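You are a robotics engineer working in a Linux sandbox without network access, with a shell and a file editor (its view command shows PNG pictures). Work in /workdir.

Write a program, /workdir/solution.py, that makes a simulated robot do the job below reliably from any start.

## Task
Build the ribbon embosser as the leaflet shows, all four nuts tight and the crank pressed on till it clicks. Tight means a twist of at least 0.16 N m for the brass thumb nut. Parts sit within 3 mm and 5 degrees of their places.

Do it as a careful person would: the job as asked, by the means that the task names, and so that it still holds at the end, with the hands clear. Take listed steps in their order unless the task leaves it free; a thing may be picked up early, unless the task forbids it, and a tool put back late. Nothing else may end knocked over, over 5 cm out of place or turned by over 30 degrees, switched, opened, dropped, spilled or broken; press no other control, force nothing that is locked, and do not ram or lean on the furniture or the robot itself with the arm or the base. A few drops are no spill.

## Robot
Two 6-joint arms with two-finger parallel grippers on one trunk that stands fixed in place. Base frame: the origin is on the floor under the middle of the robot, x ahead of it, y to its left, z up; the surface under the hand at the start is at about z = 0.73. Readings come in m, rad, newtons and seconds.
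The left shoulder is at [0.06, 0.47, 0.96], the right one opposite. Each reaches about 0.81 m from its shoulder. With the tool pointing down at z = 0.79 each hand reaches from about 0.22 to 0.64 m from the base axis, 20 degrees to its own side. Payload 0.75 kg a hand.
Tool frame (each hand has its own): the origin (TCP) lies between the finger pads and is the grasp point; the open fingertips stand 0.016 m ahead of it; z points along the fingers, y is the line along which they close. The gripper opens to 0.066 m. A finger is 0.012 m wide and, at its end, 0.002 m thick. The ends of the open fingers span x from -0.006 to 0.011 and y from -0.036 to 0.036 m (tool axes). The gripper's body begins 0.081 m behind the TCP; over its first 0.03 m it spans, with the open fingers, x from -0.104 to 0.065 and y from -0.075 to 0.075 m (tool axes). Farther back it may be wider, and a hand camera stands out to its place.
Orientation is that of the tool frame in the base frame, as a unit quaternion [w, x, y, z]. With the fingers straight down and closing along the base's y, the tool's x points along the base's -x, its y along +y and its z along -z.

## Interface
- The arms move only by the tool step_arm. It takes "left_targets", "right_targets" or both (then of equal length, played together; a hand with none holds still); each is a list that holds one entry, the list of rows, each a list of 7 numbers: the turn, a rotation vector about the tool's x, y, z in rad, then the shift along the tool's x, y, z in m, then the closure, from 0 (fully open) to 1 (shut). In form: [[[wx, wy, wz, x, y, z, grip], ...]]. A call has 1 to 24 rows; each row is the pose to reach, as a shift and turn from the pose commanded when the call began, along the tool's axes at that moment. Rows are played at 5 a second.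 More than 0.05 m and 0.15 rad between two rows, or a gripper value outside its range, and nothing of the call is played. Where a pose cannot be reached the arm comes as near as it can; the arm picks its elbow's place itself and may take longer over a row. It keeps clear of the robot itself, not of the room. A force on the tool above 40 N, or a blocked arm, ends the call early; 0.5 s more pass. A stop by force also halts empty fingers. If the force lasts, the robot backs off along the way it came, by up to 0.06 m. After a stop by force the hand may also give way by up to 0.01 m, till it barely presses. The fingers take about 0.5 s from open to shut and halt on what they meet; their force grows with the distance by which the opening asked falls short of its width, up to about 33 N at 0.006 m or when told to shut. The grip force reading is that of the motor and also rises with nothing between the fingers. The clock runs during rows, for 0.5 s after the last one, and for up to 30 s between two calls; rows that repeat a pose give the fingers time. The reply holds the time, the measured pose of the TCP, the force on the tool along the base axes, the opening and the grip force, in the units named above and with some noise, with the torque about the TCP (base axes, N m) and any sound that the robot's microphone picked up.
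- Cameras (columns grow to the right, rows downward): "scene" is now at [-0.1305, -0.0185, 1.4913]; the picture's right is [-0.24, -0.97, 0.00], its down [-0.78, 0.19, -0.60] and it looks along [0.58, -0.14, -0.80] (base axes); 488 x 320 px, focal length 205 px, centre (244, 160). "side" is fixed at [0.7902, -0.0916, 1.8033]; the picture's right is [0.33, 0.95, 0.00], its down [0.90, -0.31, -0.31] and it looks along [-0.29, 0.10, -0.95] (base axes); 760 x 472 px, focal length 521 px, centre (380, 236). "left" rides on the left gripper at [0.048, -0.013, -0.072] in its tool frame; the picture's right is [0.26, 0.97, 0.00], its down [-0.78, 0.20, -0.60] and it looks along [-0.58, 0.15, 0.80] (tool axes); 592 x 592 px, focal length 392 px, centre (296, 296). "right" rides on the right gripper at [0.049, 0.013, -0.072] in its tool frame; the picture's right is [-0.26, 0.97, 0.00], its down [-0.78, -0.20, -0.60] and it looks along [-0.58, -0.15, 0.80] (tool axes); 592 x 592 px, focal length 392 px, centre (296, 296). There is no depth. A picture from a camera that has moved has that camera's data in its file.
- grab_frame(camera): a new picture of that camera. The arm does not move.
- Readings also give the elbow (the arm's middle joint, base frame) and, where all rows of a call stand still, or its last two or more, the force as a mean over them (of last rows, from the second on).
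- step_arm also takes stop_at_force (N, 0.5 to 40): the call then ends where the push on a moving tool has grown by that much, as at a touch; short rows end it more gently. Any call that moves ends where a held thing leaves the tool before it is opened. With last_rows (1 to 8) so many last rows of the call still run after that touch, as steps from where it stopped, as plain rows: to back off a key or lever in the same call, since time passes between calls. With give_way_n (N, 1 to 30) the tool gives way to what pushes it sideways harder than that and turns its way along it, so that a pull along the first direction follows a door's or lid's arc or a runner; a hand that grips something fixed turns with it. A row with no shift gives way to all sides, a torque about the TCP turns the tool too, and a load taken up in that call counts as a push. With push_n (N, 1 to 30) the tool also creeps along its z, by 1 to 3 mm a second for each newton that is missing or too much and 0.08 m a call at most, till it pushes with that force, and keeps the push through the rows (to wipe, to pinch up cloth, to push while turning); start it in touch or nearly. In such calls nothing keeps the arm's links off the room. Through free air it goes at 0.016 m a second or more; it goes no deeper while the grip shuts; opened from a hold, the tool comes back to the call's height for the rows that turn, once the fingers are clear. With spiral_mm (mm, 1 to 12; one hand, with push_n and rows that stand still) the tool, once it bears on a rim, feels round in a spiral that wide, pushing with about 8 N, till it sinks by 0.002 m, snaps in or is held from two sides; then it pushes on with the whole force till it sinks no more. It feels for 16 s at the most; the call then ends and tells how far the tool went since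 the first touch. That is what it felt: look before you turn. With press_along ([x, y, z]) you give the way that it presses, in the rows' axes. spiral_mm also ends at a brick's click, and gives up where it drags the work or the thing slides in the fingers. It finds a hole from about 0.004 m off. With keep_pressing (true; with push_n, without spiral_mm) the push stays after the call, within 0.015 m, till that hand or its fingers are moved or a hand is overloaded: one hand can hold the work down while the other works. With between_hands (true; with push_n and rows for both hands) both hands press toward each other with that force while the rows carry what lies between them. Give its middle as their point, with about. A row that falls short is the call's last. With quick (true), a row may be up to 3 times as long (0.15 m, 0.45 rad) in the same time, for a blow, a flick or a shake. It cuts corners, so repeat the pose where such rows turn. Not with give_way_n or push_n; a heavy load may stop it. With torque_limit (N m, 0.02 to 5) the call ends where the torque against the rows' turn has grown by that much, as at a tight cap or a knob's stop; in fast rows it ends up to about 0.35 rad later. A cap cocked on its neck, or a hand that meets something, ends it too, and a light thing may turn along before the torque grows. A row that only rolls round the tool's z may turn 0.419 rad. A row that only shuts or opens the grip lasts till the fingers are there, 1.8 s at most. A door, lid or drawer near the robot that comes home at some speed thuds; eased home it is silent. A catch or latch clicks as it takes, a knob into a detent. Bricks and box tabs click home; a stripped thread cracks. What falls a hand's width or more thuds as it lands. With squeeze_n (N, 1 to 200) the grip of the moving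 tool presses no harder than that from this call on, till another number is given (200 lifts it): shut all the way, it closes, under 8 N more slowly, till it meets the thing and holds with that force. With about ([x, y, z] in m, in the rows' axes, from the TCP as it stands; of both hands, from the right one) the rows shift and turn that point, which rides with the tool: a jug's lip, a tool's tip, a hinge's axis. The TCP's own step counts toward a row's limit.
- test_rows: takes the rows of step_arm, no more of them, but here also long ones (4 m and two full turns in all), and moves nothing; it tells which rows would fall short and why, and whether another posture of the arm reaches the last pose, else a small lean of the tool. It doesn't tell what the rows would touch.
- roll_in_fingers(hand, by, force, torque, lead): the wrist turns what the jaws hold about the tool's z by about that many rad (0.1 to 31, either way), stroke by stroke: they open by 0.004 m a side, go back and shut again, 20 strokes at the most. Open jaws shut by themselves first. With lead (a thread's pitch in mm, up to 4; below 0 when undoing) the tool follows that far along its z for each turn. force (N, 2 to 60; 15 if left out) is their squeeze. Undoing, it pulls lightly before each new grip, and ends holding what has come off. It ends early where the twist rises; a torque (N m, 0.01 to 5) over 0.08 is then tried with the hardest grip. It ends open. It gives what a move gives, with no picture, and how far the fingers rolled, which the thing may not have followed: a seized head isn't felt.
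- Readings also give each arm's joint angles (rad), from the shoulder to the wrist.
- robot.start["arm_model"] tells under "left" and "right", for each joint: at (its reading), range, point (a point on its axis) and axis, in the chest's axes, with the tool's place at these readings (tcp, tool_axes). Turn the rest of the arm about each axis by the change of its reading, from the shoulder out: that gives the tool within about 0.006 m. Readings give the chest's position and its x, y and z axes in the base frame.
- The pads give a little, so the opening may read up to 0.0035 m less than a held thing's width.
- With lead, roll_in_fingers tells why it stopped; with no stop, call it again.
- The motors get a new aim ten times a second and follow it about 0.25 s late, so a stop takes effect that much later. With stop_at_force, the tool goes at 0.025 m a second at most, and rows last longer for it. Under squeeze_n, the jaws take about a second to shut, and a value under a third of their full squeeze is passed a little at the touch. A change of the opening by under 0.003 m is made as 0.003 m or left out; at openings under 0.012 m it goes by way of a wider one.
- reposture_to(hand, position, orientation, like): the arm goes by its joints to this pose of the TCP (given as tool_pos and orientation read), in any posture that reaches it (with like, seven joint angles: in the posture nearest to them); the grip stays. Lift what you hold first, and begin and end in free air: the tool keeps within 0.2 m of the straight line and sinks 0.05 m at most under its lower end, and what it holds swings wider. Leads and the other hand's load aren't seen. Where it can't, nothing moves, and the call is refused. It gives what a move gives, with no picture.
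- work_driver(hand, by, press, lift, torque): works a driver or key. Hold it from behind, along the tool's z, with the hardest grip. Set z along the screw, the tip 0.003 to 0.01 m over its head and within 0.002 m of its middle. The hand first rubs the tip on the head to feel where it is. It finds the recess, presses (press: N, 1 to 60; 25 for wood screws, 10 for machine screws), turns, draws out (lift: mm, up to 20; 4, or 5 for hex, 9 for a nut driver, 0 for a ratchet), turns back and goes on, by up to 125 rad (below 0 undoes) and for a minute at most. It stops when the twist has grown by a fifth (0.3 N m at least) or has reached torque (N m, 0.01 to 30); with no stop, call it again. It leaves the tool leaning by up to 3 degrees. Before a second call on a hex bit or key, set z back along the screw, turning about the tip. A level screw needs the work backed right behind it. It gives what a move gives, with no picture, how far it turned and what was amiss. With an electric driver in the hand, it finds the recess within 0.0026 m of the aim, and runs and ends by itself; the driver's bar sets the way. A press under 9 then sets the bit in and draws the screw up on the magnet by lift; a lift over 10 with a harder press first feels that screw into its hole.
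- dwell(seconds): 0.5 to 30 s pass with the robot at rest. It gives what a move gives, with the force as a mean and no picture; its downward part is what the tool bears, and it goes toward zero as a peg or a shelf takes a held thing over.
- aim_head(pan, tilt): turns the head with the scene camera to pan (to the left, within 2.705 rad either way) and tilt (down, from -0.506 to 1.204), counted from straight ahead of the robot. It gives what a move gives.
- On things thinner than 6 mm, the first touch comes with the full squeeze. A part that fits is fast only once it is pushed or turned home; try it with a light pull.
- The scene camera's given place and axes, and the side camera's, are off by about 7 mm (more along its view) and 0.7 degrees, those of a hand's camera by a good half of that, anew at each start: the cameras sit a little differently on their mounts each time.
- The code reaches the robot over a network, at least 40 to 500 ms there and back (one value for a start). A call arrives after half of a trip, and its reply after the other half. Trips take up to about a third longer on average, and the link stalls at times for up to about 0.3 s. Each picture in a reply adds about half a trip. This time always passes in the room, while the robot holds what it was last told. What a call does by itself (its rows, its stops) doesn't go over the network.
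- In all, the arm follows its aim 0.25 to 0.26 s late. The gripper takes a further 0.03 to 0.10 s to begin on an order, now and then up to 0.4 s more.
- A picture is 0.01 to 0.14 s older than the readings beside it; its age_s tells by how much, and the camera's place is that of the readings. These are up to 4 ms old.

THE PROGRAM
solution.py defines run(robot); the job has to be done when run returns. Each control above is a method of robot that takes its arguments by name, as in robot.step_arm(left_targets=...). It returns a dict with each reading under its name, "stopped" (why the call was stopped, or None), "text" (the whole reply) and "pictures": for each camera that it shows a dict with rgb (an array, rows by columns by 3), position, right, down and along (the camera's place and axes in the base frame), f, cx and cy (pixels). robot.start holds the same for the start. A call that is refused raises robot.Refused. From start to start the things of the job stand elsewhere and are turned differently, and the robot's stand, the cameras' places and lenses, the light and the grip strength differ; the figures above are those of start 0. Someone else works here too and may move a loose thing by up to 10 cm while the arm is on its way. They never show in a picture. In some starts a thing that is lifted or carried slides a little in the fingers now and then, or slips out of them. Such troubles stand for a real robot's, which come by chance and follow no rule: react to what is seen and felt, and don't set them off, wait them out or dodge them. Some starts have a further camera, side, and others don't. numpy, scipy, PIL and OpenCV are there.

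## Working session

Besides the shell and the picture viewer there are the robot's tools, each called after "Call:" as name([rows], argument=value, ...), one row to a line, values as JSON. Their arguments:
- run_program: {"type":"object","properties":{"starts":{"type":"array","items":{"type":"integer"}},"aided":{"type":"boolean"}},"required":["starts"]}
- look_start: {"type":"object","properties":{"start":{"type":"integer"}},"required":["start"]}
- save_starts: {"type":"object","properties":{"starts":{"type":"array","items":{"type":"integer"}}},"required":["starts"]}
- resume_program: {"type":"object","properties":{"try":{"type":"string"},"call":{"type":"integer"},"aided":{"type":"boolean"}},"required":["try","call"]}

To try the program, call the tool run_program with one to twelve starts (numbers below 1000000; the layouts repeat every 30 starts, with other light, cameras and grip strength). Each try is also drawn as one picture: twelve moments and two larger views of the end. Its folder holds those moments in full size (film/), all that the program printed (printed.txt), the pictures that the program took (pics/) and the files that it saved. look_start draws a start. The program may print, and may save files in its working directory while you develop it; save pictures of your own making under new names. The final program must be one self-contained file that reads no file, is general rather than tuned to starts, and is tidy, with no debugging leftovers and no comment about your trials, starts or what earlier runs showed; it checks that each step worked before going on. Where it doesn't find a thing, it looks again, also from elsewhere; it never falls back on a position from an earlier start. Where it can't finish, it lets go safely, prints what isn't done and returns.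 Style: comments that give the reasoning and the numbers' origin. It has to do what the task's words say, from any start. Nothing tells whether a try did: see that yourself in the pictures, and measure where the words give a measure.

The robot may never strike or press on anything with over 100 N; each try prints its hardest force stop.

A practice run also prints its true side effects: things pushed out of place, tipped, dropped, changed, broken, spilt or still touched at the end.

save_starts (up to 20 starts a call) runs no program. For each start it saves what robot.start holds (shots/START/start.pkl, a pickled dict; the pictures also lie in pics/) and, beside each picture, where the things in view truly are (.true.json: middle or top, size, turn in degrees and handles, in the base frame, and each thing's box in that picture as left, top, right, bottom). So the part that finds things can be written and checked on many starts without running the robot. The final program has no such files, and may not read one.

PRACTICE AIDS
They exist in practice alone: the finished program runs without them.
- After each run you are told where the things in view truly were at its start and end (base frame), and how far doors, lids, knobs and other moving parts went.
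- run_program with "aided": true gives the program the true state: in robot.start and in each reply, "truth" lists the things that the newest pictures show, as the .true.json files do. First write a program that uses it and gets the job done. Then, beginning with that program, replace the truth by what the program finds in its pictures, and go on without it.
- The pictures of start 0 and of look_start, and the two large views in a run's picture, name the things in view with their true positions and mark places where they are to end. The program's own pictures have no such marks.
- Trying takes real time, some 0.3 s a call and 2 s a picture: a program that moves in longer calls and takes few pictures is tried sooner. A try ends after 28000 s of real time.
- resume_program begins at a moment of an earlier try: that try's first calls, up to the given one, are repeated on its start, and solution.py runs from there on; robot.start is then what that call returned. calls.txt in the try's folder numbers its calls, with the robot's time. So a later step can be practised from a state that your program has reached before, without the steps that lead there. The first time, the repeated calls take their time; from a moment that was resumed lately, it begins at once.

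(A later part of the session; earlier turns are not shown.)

```bash
cd /workdir; cat src/j_survey.py src/d_hand.py
```

```text
# ---------------------------------------------------------------- finding the loose parts

# Places to look at, in the frame's coordinates: the mat and a hand's width beside it, less frame and leaflet.
CELLS = np.array([(x, y, 0) for x in range(MAT[0], 200, 20) for y in range(MAT[2] - 100, MAT[3] + 101, 20)
                  if (abs(x) > 75 or abs(y) > 90) and (x < 145 or abs(y) > 215)]) * MM


def well_seen(view, cameras, points, blocked):
    """Which points cameras like this view's see steeply, from near, and well inside the unblocked picture."""
    margin = cv2.distanceTransform(np.pad(1 - blocked[1:-1, 1:-1], 1).astype(np.uint8), cv2.DIST_L2, 3)
    rays = points - cameras[:, None, :3, 3]
    p, distance = rays @ cameras[:, :3, :3], np.linalg.norm(rays, axis=-1)
    return ((sample(margin, view.project(p)) * p[..., 2] / view.f > 22 * MM) & (distance < 0.38)
            & (-rays[..., 2] > np.sin(48 * DEG) * distance))


def ground(points):
    """The height of the mat or the table under points; all in the frame's coordinates."""
    x, y = points[..., 0] / MM, points[..., 1] / MM
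    return np.where((x > MAT[0] - 5) & (y > MAT[2]) & (y < MAT[3]), MAT_TOP, TABLE_TOP) * MM


def at_edge(frame, kind, T):
    """Whether a part there may lean on a side edge of the mat."""
    return -4 * MM < abs(apply(inv(frame) @ T, kind.middle)[1]) - MAT[3] * MM < kind.radius + 4 * MM


def lying_prior(frame, kind, T, shift, angle):
    """How far a lying part may be from a pose: it keeps its tilt unless it leans on the mat's edge."""
    edge = at_edge(frame, kind, T)
    return spread(T, np.array([1, 1, 1 if edge else 0.5]) * shift, np.array([1 if edge else 0.08, 0.3 if edge else 0.08, 1]) * angle,
                  frame[:3, :3])


def paints(view, frame):
    """Masks of the kit's colours.

    They are told by the logarithms of a pixel's colour over the mat's, which light and colour cast
    leave alone. In red over green and green over blue the table reads (0.17, 0.24), brass
    (0.25, 0.8), blue (-0.25, -0.45) and red (1, 0); black is at least 0.65 darker than the mat.
    """
    logs = np.log(cv2.blur(view.rgb, (3, 3)) + 4)
    uv = view.pixel(apply(frame, CELLS[np.abs(CELLS[:, 1]) < (MAT[3] - 15) * MM]))
    uv = uv[sample(view.free, uv) > 0.99]
    logs -= np.median(sample(logs, uv), 0) if len(uv) > 8 else np.median(logs[view.free > 0], 0)
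    light, red, yellow = logs[..., 1], logs[..., 0] - logs[..., 1], logs[..., 1] - logs[..., 2]
    grey = (np.abs(red) < 0.11) & (np.abs(yellow) < 0.15)
    return {"pale": grey & (light > -0.7), "black": grey & (light < -0.62), "red": red > 0.6,
            "blue": (yellow < -0.22) & (red < -0.1), "brass": (yellow > 0.55) & (red < 0.5),
            "teal": (red < -0.3) & (yellow > -0.15)}


class Search:
    """Finds the loose parts in a picture: those with a telling colour first, then the pale ones."""

    def __init__(self, view, frame, fixed, known):
        self.view, self.frame, self.fixed, self.found = view, frame, fixed, []
        self.paints, self.open = paints(view, frame), view.free > 0
        for solid, T in fixed:
            self.rule_out(solid, T)
        self.in_sight = self.open.astype(np.float32)
        for thing in known:         # what is plainly still there needn't be searched for
            if self.sight(thing.kind, thing.pose) > 0.9 and not at_edge(frame, thing.kind, thing.pose):
                fit = self.fitted(thing.kind, thing.pose)
                if fit.merit > 2.2:
                    self.accept([fit])
        v, u = np.indices(view.free.shape, np.float32)
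        places = apply(inv(frame), view.on_level(np.stack([u, v], -1), frame[2, 3]))[..., :2] / MM
        x, y = places[..., 0], np.abs(places[..., 1])
        self.area = (x > MAT[0] - 12) & (x < 230) & (y < MAT[3] + 130) & ((x < 143) | (y > 218))
        for paint, kinds in (("red", [SPRING]), ("blue", [BLUE]), ("teal", [CRANK]), ("brass", [BRASS, NUT]), ("black", [PLAIN, BLACK])):
            self.explain(self.paints[paint], kinds)
        # A pale part shows by edges that no colour accounts for, or by being grey beside the mat.
        pale = cv2.erode(self.paints["pale"].astype(np.uint8), np.ones((7, 7))) > 0
        slope = np.linalg.norm(np.r_["-1", view.dx, view.dy], axis=2)
        sharp = slope - cv2.morphologyEx(slope, cv2.MORPH_OPEN, np.ones((7, 7)))        # unlike a shadow's rim
        edges = (sharp > 3.5 * view.grain) & (np.abs(y - MAT[3]) > 7)
        self.explain(pale & (edges | (y > MAT[3] + 7)), [TRAY, BAR, WHITE], gaps=11)
        view.edge_maps.clear()

    def rule_out(self, solid, T):
        self.open &= cv2.dilate(self.view.cover(solid, T), np.ones((7, 7))) == 0

    def accept(self, fits):
        """Takes the first of the fits for true, and those of its kind that come near it for its rivals."""
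        best = fits[0]
        best.rivals = [fit.pose for fit in fits[:4] if fit.kind is best.kind and fit.score > 0.75 * best.score]
        self.found.append(best)
        self.rule_out(best.kind.solid, best.pose)

    def sight(self, kind, T):
        """The share of a part there that is in the picture and not behind the fingers or the frame."""
        return sample(self.in_sight, self.view.pixel(apply(T, kind.points))).mean()

    def explain(self, signs, kinds, gaps=5):
        """Fits parts of these kinds to the patches of a mask, the densest first, till none is left."""
        signs = signs & self.area
        for _ in range(14):
            patches = cv2.morphologyEx((signs & self.open).astype(np.uint8), cv2.MORPH_CLOSE, np.ones((gaps, gaps)))
            seed = cv2.minMaxLoc(cv2.blur(patches.astype(np.float32), (31, 31)) * patches)[3]
            scale = self.view.f * MM / apply(inv(self.view.camera), self.view.on_level(seed, self.frame[2, 3]))[2]
            labels = cv2.connectedComponents(patches & cv2.circle(np.zeros_like(patches), seed, int(abs(60 * scale)), 1, -1))[1]
            patch = (labels == labels[seed[::-1]]) & (labels > 0)
            area = patch.sum() / scale ** 2         # in square mm
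            if area < 50:
                return
            centre = np.argwhere(patch).mean(0)[::-1]
            fits = sorted((fit for kind in kinds if area > min(0.25 * kind.least_area, 250)
                           for fit in self.candidates(kind, patch, centre, scale)), key=lambda fit: -fit.merit)
            before = (patch & self.open).sum()
            if fits and fits[0].merit > 0.3:
                self.accept(fits)
            if (patch & self.open).sum() > 0.95 * before:
                signs &= ~patch

    def laid(self, kind, axes, pixel, tilted):
        """The pose of a part so turned, in the frame's axes, that rests with its middle at a pixel."""
        T, height = self.frame @ pose(axes=axes), kind.radius / 2
        for _ in range(3):
            T[:3, 3] = self.view.on_level(pixel, self.frame[2, 3] + height) - T[:3, :3] @ kind.middle
            points = apply(inv(self.frame) @ T, np.r_[kind.middle[None], kind.solid.corners, kind.solid.points[::3]])
            height += ((ground(points) if tilted else ground(points[0])) - points[:, 2]).max()
        return T

    def candidates(self, kind, patch, centre, scale):
        """Fits from the best few of all ways to lie, each shifted over the patch."""
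        view, maps = self.view, self.view.edge_map(4)
        grow = 2 * int(scale * (28 if kind is TRAY else 20 if kind is CRANK else 9)) + 1       # how far its middle may be from a patch
        spots = np.argwhere(cv2.dilate(patch.astype(np.uint8), np.ones((grow, grow)))[::3, ::3])[:, ::-1] * 3
        place = apply(inv(self.frame), view.on_level(centre, self.frame[2, 3]))
        tilts = (0, 15, 27) if abs(abs(place[1]) - (MAT[3] + 12) * MM) < 35 * MM and kind.radius < 40 * MM else (0,)
        steps = int(np.ceil(kind.radius / MM * scale * 30 * DEG / 7))       # seven pixels apart at the rim
        ways = []
        for tilt, axes in itertools.product(tilts, kind.lyings):
            lean = turn(-np.sign(place[1]) * tilt * DEG * X)[:3, :3]
            T = self.laid(kind, lean @ axes, centre, tilt)
            points, tangents = view.edges(kind.solid, T, pitch=max(3, kind.radius / (8 * MM)))
            if len(points) < 15:
                continue
            best = 0.0, None, None
            for yaw in ((np.arange(steps) + 0.5) / steps - 0.5) * 30 * DEG:
                turned_axes = lean @ turn(yaw * Z)[:3, :3] @ axes
                U = pose(apply(T, kind.middle), self.frame[:3, :3] @ turned_axes) @ pose(-kind.middle)
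                uv = view.pixel(apply(U, points))
                way = view.pixel(apply(U, points + tangents * 0.1 * MM)) - uv
                direction = np.round(np.arctan2(way[:, 0], -way[:, 1]) * 8 / np.pi).astype(np.int32) % 8
                u, v = (np.clip((uv[:, k] - centre[k]).round().astype(np.int32) + spots[:, k, None].astype(np.int32), 0, size - 1)
                        for k, size in ((0, maps.shape[2]), (1, maps.shape[1])))
                merit = maps.take((direction * maps.shape[1] + v) * maps.shape[2] + u).sum(1) / (len(points) + 15)
                if merit.max() > best[0]:
                    best = merit.max(), turned_axes, spots[merit.argmax()]
            if best[0]:
                ways.append((*best, tilt))
        for _, axes, spot, tilt in sorted(ways, key=lambda way: -way[0])[:3 + 2 * len(tilts)]:
            yield self.fitted(kind, self.laid(kind, axes, spot.astype(float), tilt))

    def fitted(self, kind, T):
        """A fit with its merit, which is positive if enough edges agree that are its own, and the colour too."""
        view = self.view
        fit = Fit([view], kind.solid, T, lying_prior(self.frame, kind, T, 3 * MM, 6 * DEG), self.fixed, reach=5, pitch=2.5, worth=60)
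        covered = (view.cover(kind.solid, fit.pose) > 0) & (self.in_sight > 0)
        rim = cv2.erode(covered.astype(np.uint8), np.ones((3, 3))) != covered
        colour = (covered & ~rim & self.paints[kind.paint] & self.open).sum() / max(1, (covered & ~rim).sum())
        own = (rim & self.open).sum() / max(1, rim.sum())
        fit.kind, fit.sight = kind, self.sight(kind, fit.pose)
        x, y, _ = apply(inv(self.frame) @ fit.pose, kind.middle) / MM
        agreement = (fit.score + fit.weakest) / 2 * min(1, colour / kind.painted) * min(1, own / 0.92)
        fit.merit = (agreement - (0.36 if kind.paint == "pale" else 0.26)) * np.sqrt(fit.count) * (fit.sight > 0.4 and (x < 150 or abs(y) > 208))
        return fit


class Surveyor(Bench):
    def overlook(self, arm, need):
        """Takes the picture that shows most of the cells in need of a look, and lessens their need.

        Returns None where little is to be gained.
        """
        cells, view = apply(self.frame, CELLS), arm.last_view
        swivel, lean, roll, height = self.dice.uniform([-1, 0, -2.5, 0.17], [1, 0.7, 2.5, 0.23], (2500, 4)).T
        places = cells[self.dice.choice(len(cells), len(roll), p=need / need.sum())] + np.outer(height, Z)
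        tools = spins(2, arm.bearing(places) + swivel) @ spins(1, -lean) @ DOWN @ spins(2, roll)
        tools[:, :3, 3] = places - np.c_[((tools @ arm.mount)[:, :2, 2] * height[:, None]), np.zeros(len(roll))]
        q = arm.joints(tools)
        good = (strain(q) < 0.7) & self.relief().clear(tools, finger_points(FULL_OPENING)[::4], 2)
        if not good.any():
            return None
        q, cameras = q[good], tools[good] @ arm.mount
        gain = well_seen(view, cameras, cells, view.cover(fingers(FULL_OPENING), view.hand[1])) @ need
        best = np.argmax(gain * (1 - 0.03 * np.abs(q - arm.q).sum(1)))
        if gain[best] < 12:
            return None
        arm.opening = FULL_OPENING
        self.travel(arm, q[best])
        view = arm.look()
        need[well_seen(view, view.camera[None], cells, np.maximum(1 - view.free, view.cover(FRAME, self.frame)))[0]] *= 0.1
        return view

    def loose(self, kind=None):
        return [t for t in self.things if t.seat is None and kind in (None, t.kind)
                and not any(arm.held and arm.held[0] is t for arm in self.arms)]

    def take_in(self, view):
        """Lets a picture vote on which parts lie where."""
        fixed = [(FRAME, self.frame)] + self.built()
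        search, confirmed = Search(view, self.frame, fixed, self.loose()), []
        for fit in search.found:
            middle = apply(fit.pose, fit.kind.middle)
            same = [t for t in self.loose(fit.kind) if np.linalg.norm(t.middle - middle) < max(14 * MM, 0.5 * fit.kind.radius)]
            confirmed += same
            if fit.sight > 0.75:
                thing = same[0] if same else Thing(fit.kind, fit.pose)
                if not same:
                    self.things.append(thing)
                    confirmed.append(thing)
                if fit.merit > max((merit for merit, _ in thing.guesses), default=0):
                    thing.pose = fit.pose
                thing.votes += fit.merit
                thing.guesses += [(fit.merit * 0.8 ** k, T) for k, T in enumerate(fit.rivals)]
        for thing in self.loose():
            sight = search.sight(thing.kind, thing.pose) * (np.linalg.norm(thing.middle - view.camera[:3, 3]) < 0.4)
            if sight > 0.7:
                thing.views.append(view.cut_out(apply(thing.pose, thing.kind.points)))
            if sight > 0.95 and thing not in confirmed:
                thing.votes -= 1.5

    def neighbours(self, thing, frame=None):
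        """What may hide a part of this thing; shifted along with the frame if that is seen elsewhere."""
        near = [(solid, T) for solid, T in self.placed([thing]) + [(FRAME, self.frame)]
                if np.linalg.norm(apply(T, solid.corners).mean(0) - thing.middle) < 0.14]
        return near if frame is None else [(solid, frame @ inv(self.frame) @ T) for solid, T in near]

    def take_stock(self):
        """Keeps as many of each kind as the kit has, and gives each the pose that suits all its pictures best."""
        for kind in KINDS:
            wanted = kind.count - sum(t.kind is kind for t in self.things) + len(self.loose(kind))
            ranked = sorted(self.loose(kind), key=lambda t: -t.votes)
            self.things = [t for t in self.things if t not in ranked or (t in ranked[:wanted] and t.votes > 1)]
        for thing in self.loose():
            if thing.guesses and thing.views:
                kind, guesses = thing.kind, []
                for _, T in sorted(thing.guesses, key=lambda guess: -guess[0]):
                    if all(apart(kind.nearest(T, U), U)[1] > 9 * DEG for U in guesses):
                        guesses.append(T)
                fits = [Fit(thing.views[-5:], kind.solid, T, lying_prior(self.frame, kind, T, 4 * MM, 10 * DEG),
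                            self.neighbours(thing), reach=7, worth=60) for T in guesses[:6]]
                thing.pose = max(fits, key=lambda fit: fit.score).pose

    def survey(self, near=None):
        """Looks round a place, or else over the whole bench, until every part of the kit is accounted for."""
        for thing in self.loose():
            thing.votes = min(thing.votes, 3)
        for attempt in range(3):
            wanted = np.ones(len(CELLS), bool)
            if near is not None and attempt == 0:
                wanted = np.linalg.norm((apply(self.frame, CELLS) - near)[:, :2], axis=1) < 0.13
            for arm in sorted(self.arms, key=self.is_parked):
                need = np.where(wanted & (CELLS[:, 1] * arm.sign > -0.01), 1, 1e-6)
                for _ in range(7):
                    view = self.overlook(arm, need)
                    if view is None:
                        break
                    self.take_in(view)
                # How a part leans on the mat's edge shows only when it is seen from a second side.
                for thing in self.loose():
                    if thing.guesses and thing.votes > 1 and at_edge(self.frame, thing.kind, thing.pose) and thing.middle[1] * arm.sign > 0:
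                        with contextlib.suppress(Trouble):
                            self.take_in(self.look_at(arm, thing.middle, 0.17, 45 * DEG, self.dice.uniform(-0.5, 0.5)))
            self.take_stock()
            if len(self.things) == sum(kind.count for kind in KINDS):
                break
        for thing in self.things:
            thing.views, thing.guesses = [], []


# ---------------------------------------------------------------- the hand
# Sizes in mm in the tool frame, measured on the hand cameras' own pictures of the hands.

FULL_OPENING = 66 * MM
EMPTY = 0.6 * MM                        # shut fingers that read less than this hold nothing
TIP = np.array([3.2, 0, 16.1]) * MM     # middle of the line in which the shut fingertips meet
TAPER = 0.1                             # the inner faces draw apart towards the palm: only the tips pinch


def finger_pieces():
    """The finger on the +y side when shut: two struts that meet in the tip, a bulge and a foot."""
    def ring(x0, x1, z):
        back = 16.1 - z
        inner, outer = TAPER * back, 2.2 + 0.42 * min(back, 57.6)
        return [(x0, inner, z), (x1, inner, z), (x1, outer, z), (x0, outer, z)]

    front, rear = (lambda z: 8.1 + 0.2 * (16.1 - z)), (lambda z: -1.7 - 0.363 * (16.1 - z))
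    arc = np.linspace(-88, 88, 12) * DEG
    return [loft([ring(front(z) - 9.8, front(z), z) for z in (-41.5, 16.1)]),
            loft([ring(rear(z), rear(z) + 10, z) for z in (-63.5, -41.5, 16.1)]),
            loft([ring(13.9, 14.9 + 10.2 * np.cos(a), -48.5 + 10.2 * np.sin(a)) for a in arc]),
            loft([ring(-19, 17.8, z) for z in (-76.5, -55.3)])]


FINGERS = [Solid([piece * [1, side, 1] for piece in finger_pieces()]) for side in (1, -1)]


def fingers(opening):
    return Solid.joined([(finger, pose(side * opening / 2 * Y)) for finger, side in zip(FINGERS, (1, -1))])


def thinned(points, cell):
    """One point of each cube of that size."""
    return points[np.unique(np.floor(points / cell), axis=0, return_index=True)[1]]


def box_points(*ranges):
    """Points 12 mm or less apart on the faces of a box."""
    axes = [np.linspace(lo, hi, int(np.ceil((hi - lo) / 12)) + 1) for lo, hi in ranges]
    points = np.array(list(itertools.product(*axes)))
    return points[((points == points.min(0)) | (points == points.max(0))).any(1)] * MM


def finger_points(opening):
    """Points on both fingers, densest towards the tips, for keeping them clear of things."""
    one = FINGER_POINTS + opening / 2 * Y
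    return np.r_[one, one * [1, -1, 1]]


FINGER_POINTS = np.r_[thinned(FINGERS[0].points[FINGERS[0].points[:, 2] > 0], 3 * MM),
                      thinned(FINGERS[0].points[FINGERS[0].points[:, 2] <= 0], 7 * MM)]
# The cameras' poses in the tool frame (twists), the mean over many calibrations.
CAMERA_MOUNTS = {"left": (-0.54339, -0.41818, 1.264, 0.04828, -0.01286, -0.07364),
                 "right": (-0.44767, -0.58243, 1.75926, 0.04822, 0.01273, -0.07284)}
# Slide rail, motor, a depth camera, the wrist, and either hand's own camera with its bracket.
BODY_POINTS = np.concatenate([
    box_points((-17, 19), (-74, 74), (-95, -73)), box_points((-28, 17), (-22, 22), (-132, -95)),
    box_points((-106, -58), (-22, 22), (-132, -96)), box_points((-30, 30), (-30, 30), (-230, -140))[::2],
    *(apply(from_twist(np.array(mount)), box_points((-8, 8), (-8, 8), (-16, 0))) for mount in CAMERA_MOUNTS.values()),
    box_points((28, 42), (-14, 14), (-86, -78))])
BODY = Solid([block(86, 74, -132, -70, (-20, 0)), block(40, 40, -240, -132)], spacing=20)      # as the other hand shuns it
```

```bash
cd /workdir; cat dev/util.py dev/sv.py dev/lg.sh; ls runs/027_start24 | head -80 | tr '\n' ' '; dev/lg.sh 027 "stops so far|   st " 170 | sed -n '/feed table/,$p' | head -70
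```

```text
import glob,pickle,sys,os,json,time
G={}
def load(upto='z'):
    src=''.join(open(f).read() for f in sorted(glob.glob('/workdir/src/*.py')) if os.path.basename(f)[0]<=upto)
    open('/tmp/sol_dev_%s.py'%upto,'w').write(src)
    exec(compile(src,'/tmp/sol_dev_%s.py'%upto,'exec'),G)
    return {k:v for k,v in G.items() if not k.startswith('__')}
import numpy as np, cv2
np.set_printoptions(precision=2,suppress=True,linewidth=170)
def overlay(view,items,sc=2,crop=None,size=None,gamma=0.7,others=(),flip=False):
    """items: (solid,T); crop 'auto' centres on the first"""
    im=(255*(view.rgb[...,::-1]/255.)**gamma).astype(np.uint8)
    x0=y0=0
    if crop is not None:
        if isinstance(crop,str):
            uv=view.pixel(G['apply'](items[0][1],items[0][0].corners));c=(uv.min(0)+uv.max(0))/2;h=int(min(300,max(uv.max(0)-uv.min(0))*0.65+6))
            c=np.clip(c,0,591);crop=(int(c[0])-h,int(c[1])-h,int(c[0])+h,int(c[1])+h)
        x0,y0,x1,y1=crop
        im=cv2.copyMakeBorder(im,400,400,400,400,cv2.BORDER_CONSTANT)[y0+400:y1+400,x0+400:x1+400]
    if size: sc=size/im.shape[0]
    im=cv2.resize(im,(size,size) if size else None,fx=sc,fy=sc,interpolation=cv2.INTER_CUBIC)
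    cols=[(0,255,255),(255,0,255),(0,255,0),(255,255,0),(0,0,255)]
    for k,(s,T) in enumerate(items):
        p,_=view.edges(s,T,others,pitch=max(1.5,6/sc))
        if len(p):
            for u in view.pixel(G['apply'](T,p)):
                cv2.circle(im,(int(((u[0]-x0+.5)*sc-.5)*8),int(((u[1]-y0+.5)*sc-.5)*8)),6,cols[k%5],-1,cv2.LINE_AA,3)
    return np.ascontiguousarray(im[::-1,::-1]) if flip else im
def label(im,t):
    for k,l in enumerate(str(t).split('\n')): cv2.putText(im,l,(3,14+14*k),0,0.45,(0,0,0),3);cv2.putText(im,l,(3,14+14*k),0,0.45,(255,255,255),1)
    return im
def grid(T,cols,out='/tmp/a.png'):
    T=list(T)
    while len(T)%cols:T.append(T[0]*0)
    cv2.imwrite(out,np.vstack([np.hstack(T[k:k+cols]) for k in range(0,len(T),cols)]))
def shots(run): return pickle.load(open(glob.glob('/workdir/runs/%s*/shots.pkl'%run)[0],'rb'))
def loadview(run,call):
    """View + state dumped by hooks at that call"""
    import glob
    from PIL import Image
    d=glob.glob('/workdir/runs/%s*'%run)[0] if not run.startswith('/') else run
    v=pickle.load(open('%s/view%04d.pkl'%(d,call),'rb'))
    if 'pic' in v: pic=dict(v['pic'],rgb=cv2.imdecode(v['pic']['rgb'],1))
    else:
        best=None
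        for f in glob.glob('%s/pics/*_%s.json'%(d,v['side'])):
            if 'true' in f: continue
            k=int(os.path.basename(f).split('_')[0])
            if True:
                j=json.load(open(f));e=np.linalg.norm(np.array(j['position'])-v['given'][:3,3])+1e-6*abs(k-call)
                if best is None or e<best[0]: best=e,f,j
        pic=dict(best[2],rgb=np.array(Image.open(best[1][:-4]+'png').convert('RGB')))
    view=G['View'](pic);view.camera=v['camera'];view.q=v['q'];view.hand=(G['fingers'](v['width']),v['tool'])
    view.free=1.0-cv2.dilate(view.cover(*view.hand),np.ones((7,7))).astype(np.float32)
    st=v['state'];view.d=v;view.frame=st['frame']
    view.things=[dict(t,kind=G[t['kind']]) for t in st['things']]
    a=st['arms'][v['side']=='right'];view.arm=a
    view.held=None if not a['held'] else (view.things[a['held'][0]]['kind'],v['tool']@a['held'][1])
    return view
def built(view):
    return G['Solid'].joined([(G['FRAME'],np.eye(4))]+[(t['kind'].solid,t['seat']) for t in view.things if t['seat'] is not None])
# sv.py RUN call call ... : overlays of the state at those looks
import sys;sys.path.insert(0,'/workdir/dev')
from util import *
globals().update(load('z'))
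run=sys.argv[1];size=int(os.environ.get('S',400));T=[]
d=glob.glob('/workdir/runs/%s*'%run)[0]
allv=sorted(int(f[-8:-4]) for f in glob.glob(d+'/view*.pkl'))
calls=[]
for a in sys.argv[2:]:
    if '-' in a: lo,hi=map(int,a.split('-'));calls+=[c for c in allv if lo<=c<=hi]
    else: calls.append(max(c for c in allv if c<=int(a)))
for c in calls:
    v=loadview(d,c);items=[]
    if not os.environ.get('BARE'):
        if v.held: items.append((v.held[0].solid,v.held[1]))
        h=v.arm['held'][0] if v.arm['held'] else -1
        items+=[(t['kind'].solid,t['pose']) for k,t in enumerate(v.things) if t['seat'] is None and k!=h]
    z=int(os.environ.get('Z',0))
    crop=None if not z else (296-z,230-z,296+z,230+z)
    T.append(label(overlay(v,items,size=size,crop=crop,flip=bool(os.environ.get('F'))),'%d %s'%(c,v.d['side'][0])))
grid(T,min(len(T),int(os.environ.get('C',1600//size))))
#!/bin/sh
# dev/lg.sh RUN [grep -v pattern]
sed 's/shift/s/; s/turn/t/; s/score/sc/; s/  */ /g; s/find //; s/<genexpr>/frame/' /workdir/runs/$1*/log.txt | grep -Ev "${2:-zzzz}" | cut -c1-${3:-120}
calls.txt film film.png log.txt pics plays.pkl printed.txt solution.py state_job_456.pkl state_job_474.pkl state_job_493.pkl state_job_628.pkl view0350.pkl view0351.pkl view0354.pkl view0356.pkl view0361.pkl view0365.pkl view0367.pkl view0381.pkl view0383.pkl view0399.pkl view0419.pkl view0439.pkl view0455.pkl view0460.pkl view0462.pkl view0472.pkl view0474.pkl view0477.pkl view0479.pkl view0484.pkl view0491.pkl view0493.pkl view0496.pkl view0498.pkl view0503.pkl view0505.pkl view0507.pkl view0521.pkl view0539.pkl view0557.pkl view0576.pkl view0578.pkl view0580.pkl view0582.pkl view0584.pkl view0586.pkl view0588.pkl view0590.pkl view0592.pkl view0595.pkl view0597.pkl view0599.pkl view0601.pkl view0603.pkl view0605.pkl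 view0607.pkl view0609.pkl view0611.pkl view0613.pkl view0616.pkl view0618.pkl view0620.pkl view0622.pkl view0624.pkl view0626.pkl view0628.pkl 456 PLAN feed table [ 90.79 -154.71 27.51] right grip 527 goal 0
460 refit sc 0.68 n 389 s [-0.87 0.09 0.73] t [-0.11 0.46 -0.05]
462 refit sc 0.60 n 423 s [-0.01 -0.04 -0.04] t [-0.03 0.05 -0.03]
465 grip width 3.8 force 31.3 miss [-1.12 -0.37 -0.01] lean 42
465 TROUBLE the fingers didn't shut on the feed table as they should
474 SURVEY 19 [('feed ta', 90, -169, 27, 8), ('crank', 2, -219, 9, 15)]
474 SAVED job 474
474 PLAN feed table [ 134.46 -281.95 28.07] right grip 353 goal 0
477 refit sc 0.66 n 410 s [ 0.17 0.35 -0.07] t [ 0.04 0.35 -0.46]
479 refit sc 0.60 n 435 s [-0. 0.2 -0.01] t [-0. 0.04 -0.38]
482 grip width 11.1 force 30.4 miss [-0.79 -0.17 -0.36] lean 51
484 check_hold sc 0.54 n 388 s [-1.21 0.34 0.53] t [0.27 0.16 0.21]
484 check_hold sc 0.56 n 386 s [-0.94 0.09 0.59] t [0.53 0.58 0.86]
484 TROUBLE no free way for the right arm
493 SURVEY 19 [('feed ta', 90, -170, 26, 11), ('feed ta', 134, -282, 28, 11)]
493 SAVED job 493
493 PLAN crank [ 2.35 -218.95 8.97] right grip 12 goal 4
496 refit sc 0.67 n 354 s [-0.48 0.03 0.52] t [-0.1 0.05 0.2 ]
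498 refit sc 0.64 n 384 s [ 0.16 0.39 -0.07] t [-0.03 0.01 -0.07]
501 grip width 20.5 force 31.0 miss [-1.16 -0.49 0.05] lean 19
503 check_hold sc 0.53 n 407 s [-0.22 -0.32 0.39] t [0.15 0.12 0.15]
503 check_hold sc 0.55 n 334 s [-0.09 -0.03 0.45] t [ 1.55 -0.48 0.23]
504 FETCHED goal 4 drop 1.0 q [0.47 0.66 1.43 0.41 0.91 1.82]
505 check_hold sc 0.54 n 407 s [-0.04 0.02 -0.03] t [ 0.06 0.06 -0.03]
505 check_hold sc 0.62 n 333 s [ 0.22 0.21 -0.3 ] t [ 2.86 -1.16 0.44]
505 frame_as_seen sc 0.43 n 335 s [ 0.09 -0.31 0.05] t [ 0. -0. 0.01]
507 check_hold sc 0.60 n 325 s [ 0.01 -0. -0.01] t [ 0.02 -0.04 -0.01]
507 check_hold sc 0.60 n 324 s [0.02 0.03 0.11] t [ 0.15 -0.36 0. ]
507 frame_as_seen sc 0.50 n 314 s [ 0.07 -0.4 0.1 ] t [-0. 0.01 -0.03]
509 bring [ -0.69 -119.45 72.21] miss [0.76 0.35 0.3 ] [-7.7 -4.7 2.2]
510 bring [ 0.43 -108.34 72.83] miss [-0.36 0.24 -0.32] [-11.9 -6.3 1.6]
511 bring [ 1.18 -103.51 72.21] miss [-1.08 3.72 0.3 ] [-8.9 -7.4 3. ]
512 grip width 21.3 force 5.4 miss [ 2.2 -1. -0.2] lean 17
513 st [ 3.35 -127.06 25.36] w 21.6 tw 0.00 d -4
521 frame_as_seen sc 0.33 n 772 s [-0.24 -0.83 -0.1 ] t [-0.03 -0.01 -0.02]
521 HOME? 0.70 n 388 [-2.25 -4.13 -2.64] [ 6.06 1.47 -0.92]
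522 grip width 0.0 force 24.2 miss [-1.19 -0.49 -0.77] lean 30
527 press [0. 4. 0.] tip [ -1.14 -106.03 72.12] w 0.0 [ 0.4 -3.4 -2.2] [-0.22 -0.05 -0.23]
528 press [0.1 8. 0. ] tip [ -1.11 -105.62 72.53] w 0.0 [-2. -9.1 -0.6] [-0.07 0. -0.12]
529 press [ 0.1 12. 0. ] tip [ -1.15 -105.13 73.15] w 0.0 [ -1.3 -13.2 -3.8] [ 0.17 -0.03 0.14]
530 press [ 0.1 16. 0. ] tip [ -0.71 -104.31 74. ] w 0.0 [ 0.5 -17.2 -2.3] [-0.31 0.02 0. ]
531 TEXT step_arm None ['heard: snap']
531 press [ 0.1 20. 0. ] tip [ -0.81 -102.91 74.51] w 0.0 [ -2.3 -22.1 -1.3] [-0.16 -0.02 -0.03]
532 TROUBLE the right arm: stopped in row 4 (right hand): the arm was blocked (hand on something outside); the commanded pose is now the measured one
533 press [0. 0. 0.] tip [ 0.54 -104.28 75.3 ] w 0.0 [ 3.4 -1.4 -8.5] [-0.01 0.02 0.16]
539 frame_as_seen sc 0.39 n 676 s [-0.45 -0.11 0.01] t [-0.01 -0. -0. ]
539 HOME? 0.71 n 389 [ 0.5 1.13 -0.37] [ 0.53 -0.26 0.18]
540 grip width 0.0 force 24.1 miss [ 0.18 0.23 -0.51] lean 60
545 press [0. 4. 0.] tip [ 1.6 -103.65 73.08] w 0.0 [ 2.6 -2.3 -4.3] [-0.23 -0.05 -0.21]
546 press [0.1 8. 0. ] tip [ 1.49 -103.44 74.35] w 0.0 [ 1.4 -8.5 -3. ] [-0.16 -0.03 -0.2 ]
547 press [ 0.1 12. 0. ] tip [ 1.4 -103.2 75.55] w 0.0 [ -0.5 -13.4 -0.4] [-0.33 -0.01 0. ]
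548 press [ 0.1 16. 0. ] tip [ 1.28 -102.92 75.84] w 0.0 [ 1.4 -16.9 -2.6] [-0.25 0. -0.01]
549 press [ 0.1 20. 0. ] tip [ 1.29 -102.71 75.95] w 0.0 [ -1. -22. -2.7] [ 0.07 -0.02 -0.04]
550 TROUBLE the right arm: stopped in row 4 (right hand): the arm was blocked (hand on something outside); the commanded pose is now the measured one
551 press [0. 0. 0.] tip [ 2.34 -103.89 76.03] w 0.0 [ 0.6 -1.8 -7.8] [-0.02 -0.04 0.12]
557 frame_as_seen sc 0.40 n 686 s [-0.18 0.14 0.06] t [-0.01 -0. -0. ]
557 HOME? 0.71 n 386 [ 1.43 1.08 -0.31] [ 0.52 -0.36 0.64]
558 grip width 0.0 force 24.1 miss [ 0.52 -0.05 -0.3 ] lean 60
563 press [0. 4. 0.] tip [ 2.72 -103.53 73.23] w 0.0 [ 1. -4. -2.] [-0.22 -0.03 -0.24]
564 press [0.1 8. 0. ] tip [ 1.78 -103.32 74.02] w 0.0 [-1.4 -9.1 -3.4] [-0.09 -0.04 -0.19]
565 press [ 0.1 12. 0. ] tip [ 2.19 -103.01 74.84] w 0.0 [ 1.6 -12.6 -4.1] [-0.01 -0.03 -0.14]
566 press [ 0.1 16. 0. ] tip [ 2.41 -102.6 75.56] w 0.0 [ -0.1 -17.3 -3.1] [-0.27 -0.01 0.05]
567 press [ 0.1 20. 0. ] tip [ 2.5 -102.4 75.86] w 0.0 [ 1.2 -21.5 -5.3] [-0.11 0.01 -0.01]
568 TROUBLE the right arm: stopped in row 4 (right hand): the arm was blocked (hand on something outside); the commanded pose is now the measured one
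569 press [0. 0. 0.] tip [ 3.87 -103.54 77.23] w 0.0 [ 1.1 -0.5 -6.6] [-0.33 -0.03 -0.01]
571 TROUBLE the crank doesn't click
628 SURVEY 18 [('feed ta', 90, -168, 26, 32), ('thumb n', -82, -207, 3, 35)]
628 SAVED job 628
```

```bash
cd /workdir; cat src/c_view.py | sed -n 1,216p
```

```text
# ---------------------------------------------------------------- pictures

def sample(image, uv):
    uv = np.asarray(uv, np.float32)
    flat = cv2.remap(image, uv.reshape(len(uv), -1, 2), None, cv2.INTER_LINEAR, borderMode=cv2.BORDER_CONSTANT)
    return flat.reshape(uv.shape[:-1] + image.shape[2:])


class View:
    """A picture, its camera's pose, and what is known to block the sight."""

    def __init__(self, picture):
        self.rgb = np.asarray(picture["rgb"], np.float32)
        self.f = float(picture["f"])
        self.centre = np.array([picture["cx"], picture["cy"]]) - 0.5       # in pixel indices
        axes = np.array([picture[k] for k in ("right", "down", "along")], float).T
        self.given = pose(picture["position"], nearest_rotation(axes))
        self.camera = self.given
        self.free = np.ones(self.rgb.shape[:2], np.float32)
        smooth = cv2.GaussianBlur(self.rgb, (0, 0), 0.8)
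        self.dx, self.dy = (cv2.Scharr(smooth, -1, i, 1 - i) / 32 for i in (1, 0))
        # Most of a picture is plain, so the lower gradients tell its grain.
        self.grain = max(0.15, np.percentile(np.linalg.norm(self.dx[::3, ::3], axis=2), 40))
        self.edge_maps = {}

    def cut_out(self, points):
        """The part of the picture round some points, to be kept without the rest."""
        uv = self.pixel(points)
        (u0, v0), (u1, v1) = (np.maximum(corner, 0).astype(int) for corner in (uv.min(0) - 25, uv.max(0) + 25))
        part = copy.copy(self)
        part.rgb, part.dx, part.dy, part.free = (a[v0:v1, u0:u1].copy() for a in (self.rgb, self.dx, self.dy, self.free))
        part.centre, part.edge_maps = self.centre - [u0, v0], {}
        return part

    def project(self, points):
        """Pixels of points given in the camera's frame."""
        return points[..., :2] / np.maximum(points[..., 2:], 1e-3) * self.f + self.centre

    def pixel(self, points):
        return self.project(apply(inv(self.camera), np.asarray(points, float)))

    def on_level(self, uv, z):
        """Where the rays through these pixels meet the level plane at height z."""
        uv = np.asarray(uv, float)
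        rays = np.concatenate([(uv - self.centre) / self.f, np.ones(uv.shape[:-1] + (1,))], -1)
        rays = rays @ self.camera[:3, :3].T
        return self.camera[:3, 3] + rays * (z - self.camera[2, 3]) / np.minimum(rays[..., 2:], -1e-3)

    def cover(self, solid, T):
        """The mask of the pixels that a solid covers."""
        triangles = apply(inv(self.camera) @ T, solid.triangles)
        mask = np.zeros(self.free.shape, np.uint8)
        for corners in self.project(triangles[(triangles[..., 2] > 2 * MM).all(1)]):
            cv2.fillConvexPoly(mask, (corners * 8).round().astype(np.int32), 1, shift=3)
        return mask

    def edges(self, solid, T, others=(), pitch=3.0):
        """A solid's visible edge points and their tangents, in its own frame, some pitch pixels apart."""
        M = inv(self.camera) @ T
        index = solid.outline(inv(M)[:3, 3])
        p = apply(M, solid.points[index])
        uv = self.project(p)
        keep = (p[:, 2] > 10 * MM) & np.all((uv > 4) & (uv < np.array(self.free.shape[::-1]) - 5), 1)
        if not keep.any():
            return np.zeros((0, 3)), np.zeros((0, 3))
        keep &= sample(self.free, uv) > 0.99
        # Thin out evenly: a point is kept with the share of the pitch that it stands for.
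        t = solid.tangents[index] @ M[:3, :3].T
        length = np.linalg.norm(self.project(p + t * solid.spacing) - uv, axis=1)
        keep &= np.diff(np.floor(np.cumsum(np.minimum(length / pitch, 1) * keep)), prepend=0) > 0
        index, p = index[keep], p[keep]
        for other, place in ((solid, T), *others):
            keep = ~hidden(p, apply(inv(self.camera) @ place, other.triangles))
            index, p = index[keep], p[keep]
        return solid.points[index], solid.tangents[index]

    def edge_map(self, slack):
        """For each of eight directions, how much more edge runs that way than others within slack pixels."""
        if slack not in self.edge_maps:
            xx, yy, xy = (cv2.blur(cv2.transform(a * b, np.ones((1, 3))), (3, 3))
                          for a, b in ((self.dx, self.dx), (self.dy, self.dy), (self.dx, self.dy)))
            size = np.sqrt(np.hypot(xx - yy, 2 * xy))
            clear = np.maximum(size - self.grain, 0) * (size > 0.8 * cv2.dilate(size, np.ones((3, 3)))) * self.free
            strength = clear / (clear + 4 * self.grain)
            cos, sin = ((xx - yy) / (size ** 2 + 1e-6), 2 * xy / (size ** 2 + 1e-6))
            wide = np.ones((2 * (slack // 2) + 1,) * 2)
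            maps = np.array([cv2.GaussianBlur(cv2.dilate(
                strength * np.maximum(2.5 * (cos * float(np.cos(a)) + sin * float(np.sin(a))) - 1.5, 0), wide),
                (0, 0), slack / 2) for a in np.arange(8) * np.pi / 4])
            maps -= maps.mean(0)
            maps[:, [0, -1]] = maps[:, :, [0, -1]] = 0
            self.edge_maps[slack] = maps
        return self.edge_maps[slack]

    def edge_peaks(self, uv, normal, reach):
        """Offsets along the normals at which the picture has edges, and their strengths (0 to 1)."""
        steps = np.arange(-reach - 1, reach + 2)
        tangent = normal @ [[0, 1], [-1, 0]]
        at = (uv[:, None, None] + steps[:, None, None] * normal[:, None, None]
              + np.array([-1.5, 0, 1.5])[:, None] * tangent[:, None, None])
        dx, dy = sample(self.dx, at).mean(2), sample(self.dy, at).mean(2)
        across, along = (np.linalg.norm(dx * d[:, 0, None, None] + dy * d[:, 1, None, None], axis=2)
                         for d in (normal, tangent))
        before, here, after = across[:, :-2], across[:, 1:-1], across[:, 2:]
        peak = (here >= before) & (here > after) & (sample(self.free, at[:, 1:-1, 1]) > 0.5)
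        offset = steps[1:-1] + peak * 0.5 * (after - before) / np.maximum(2 * here - before - after, 1e-6)
        clear = np.maximum(here - 2 * along[:, 1:-1] - self.grain, 0) * peak
        return offset, clear / (clear + 3 * self.grain)


class Match:
    """The edges that a picture offers round the outline of a solid at a guessed pose."""

    def __init__(self, view, solid, T, others, reach, pitch=3.0):
        self.view = view
        self.points, self.tangents = view.edges(solid, T, others, pitch)
        if len(self.points):
            M = inv(view.camera) @ T
            self.uv = view.project(apply(M, self.points))
            ahead = view.project(apply(M, self.points + self.tangents * 0.1 * MM))
            self.normal = unit(ahead - self.uv) @ [[0, -1], [1, 0]]
            self.offsets, self.strengths = view.edge_peaks(self.uv, self.normal, int(np.ceil(reach)))

    def pull(self, T, aside, blur):
        """Each point's offset to the edges within about blur pixels, the trust in it, and the
        offset's derivatives by a twist of the solid and by the camera's being aside."""
        M = inv(self.view.camera) @ T
        p = apply(M, self.points) + [*aside, 0]
        gap = self.offsets - ((self.view.project(p) - self.uv) * self.normal).sum(1)[:, None]
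        w = self.strengths * np.exp(-0.5 * (gap / blur) ** 2)
        total = w.sum(1)
        slope = np.c_[self.normal, -(self.normal * p[:, :2]).sum(1) / p[:, 2]] * self.view.f / p[:, 2:]
        own = slope @ M[:3, :3]
        return ((w * gap).sum(1) / np.maximum(total, 1e-9), total / (total + 0.15),
                np.c_[np.cross(self.points, own), own], slope[:, :2])


def spread(T, shift, angle, axes=np.eye(3)):
    """Information matrix on a twist of T, from standard deviations along the given base axes."""
    B = np.kron(np.eye(2), axes.T @ T[:3, :3])
    return B.T @ np.diag(1 / np.r_[np.broadcast_to(angle, 3), np.broadcast_to(shift, 3)] ** 2) @ B


class Fit:
    """The pose at which a solid's edges lie on those of one or more pictures.

    It is drawn to the guess by the prior. The pictures' edges attract from reach pixels away at
    first, and from ever nearer. score is the share of the outline that ends up on an edge, and
    weakest is that share for the direction that does worst.
    Neighbouring points share their errors, so all together count as no more than worth points
    that are each a pixel unsure.
    """

    def __init__(self, views, solid, guess, prior, others=(), reach=8.0, start=None, pitch=3.0, worth=25):
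        T = guess if start is None else start
        self.score, self.weakest, self.count, self.information = 0.0, 0.0, 0, prior
        blur, asides = reach / 2, np.zeros((len(views), 2))
        firmness = 1 / (1.2 * MM if len(views) > 1 else 1e-6) ** 2      # by so much two pictures disagree
        while True:
            matches = {k: Match(v, solid, T, others, 2.5 * blur + 1 + 3 * (len(views) > 1), pitch) for k, v in enumerate(views)}
            seeing = [k for k, match in matches.items() if len(match.points)]
            if not seeing:
                break
            for _ in range(5):
                gap, trust, J, beside = zip(*(matches[k].pull(T, asides[k], blur) for k in seeing))
                gap, trust, J = np.concatenate(gap), np.concatenate(trust), np.c_[np.concatenate(J), block_diag(*beside)]
                w = trust / max(1.0, blur / 2) ** 2 / (1 + len(trust) / (worth * len(seeing)))
                information = block_diag(prior, firmness * np.eye(2 * len(seeing))) + (J.T * w) @ J
                back = np.r_[prior @ to_twist(inv(guess) @ T), firmness * asides[seeing].ravel()]
                step = np.linalg.solve(information, J.T @ (w * gap) - back)
                T, self.information = T @ from_twist(step[:6]), information[:6, :6]
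                asides[seeing] += step[6:].reshape(-1, 2)
            if blur <= 0.8:
                hits = trust * np.exp(-gap ** 2) / 0.85
                normals = np.concatenate([matches[k].normal for k in seeing])
                shares = np.linalg.solve(normals.T @ normals + 1e-3 * np.eye(2), (normals.T * hits) @ normals)
                self.score, self.weakest, self.count = hits.mean(), np.linalg.eigvals(shares).real.min(), len(hits)
                break
            blur = max(0.8, blur / 1.8)
        self.pose = T


DRAWS = np.random.default_rng(0).normal(size=(4000, 6)).astype(np.float32)


def scan(view, solid, guess, prior, others=(), slack=4, draws=2000):
    """Of random poses round a guess, the one whose outline meets most edges: (merit, pose)."""
    points, tangents = view.edges(solid, guess, others, pitch=slack + 1)
    if len(points) < 10:
        return 0.0, guess
    keep = np.linspace(0, len(points) - 1, min(len(points), 200)).astype(int)
    points, tangents = points[keep], tangents[keep]
    M = inv(view.camera) @ guess
    p = apply(M, points)
    uv = view.project(p)
    way = view.project(apply(M, points + tangents * 0.1 * MM)) - uv
    direction = np.round(np.arctan2(way[:, 0], -way[:, 1]) * 8 / np.pi).astype(np.int32) % 8
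    twists = DRAWS[:draws] @ np.linalg.cholesky(np.linalg.inv(prior)).T.astype(np.float32)
    maps = view.edge_map(slack)
    index = direction
    for k, size in ((1, maps.shape[1]), (0, maps.shape[2])):       # pixels move linearly with small twists
        slope = (M[k, :3] - p[:, k, None] / p[:, 2:] * M[2, :3]) * view.f / p[:, 2:]
        moved = twists @ np.c_[np.cross(points, slope), slope].T.astype(np.float32) + (uv[:, k] + 0.5).astype(np.float32)
        index = index * size + np.clip(moved, 0, size - 1).astype(np.int32)
    merit = maps.take(index).mean(1)
    return float(merit.max()), guess @ from_twist(twists[merit.argmax()].astype(float))


def find(view, solid, guess, prior, others=(), slack=4, worth=25):
    """A fit that also succeeds when the guess is many pixels off."""
    rough = scan(view, solid, guess, prior / 1.5, others, 2 * slack)[1]
    finer = scan(view, solid, rough, prior * 6, others, slack)[1]
    fits = [Fit([view], solid, guess, prior, others, reach=1.5 * slack, start=start, worth=worth) for start in (finer, guess)]
    return max(fits, key=lambda fit: fit.score)
```

```bash
cd /workdir; export OMP_NUM_THREADS=1; S=520 python3 dev/sv.py 027 460 462 484; ls runs/027_start24/film
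```

```text
00_730s.png
01_770s.png
02_859s.png
03_906s.png
04_957s.png
05_1008s.png
06_1119s.png
07_1178s.png
08_1242s.png
09_1308s.png
10_1458s.png
11_1527s.png
```

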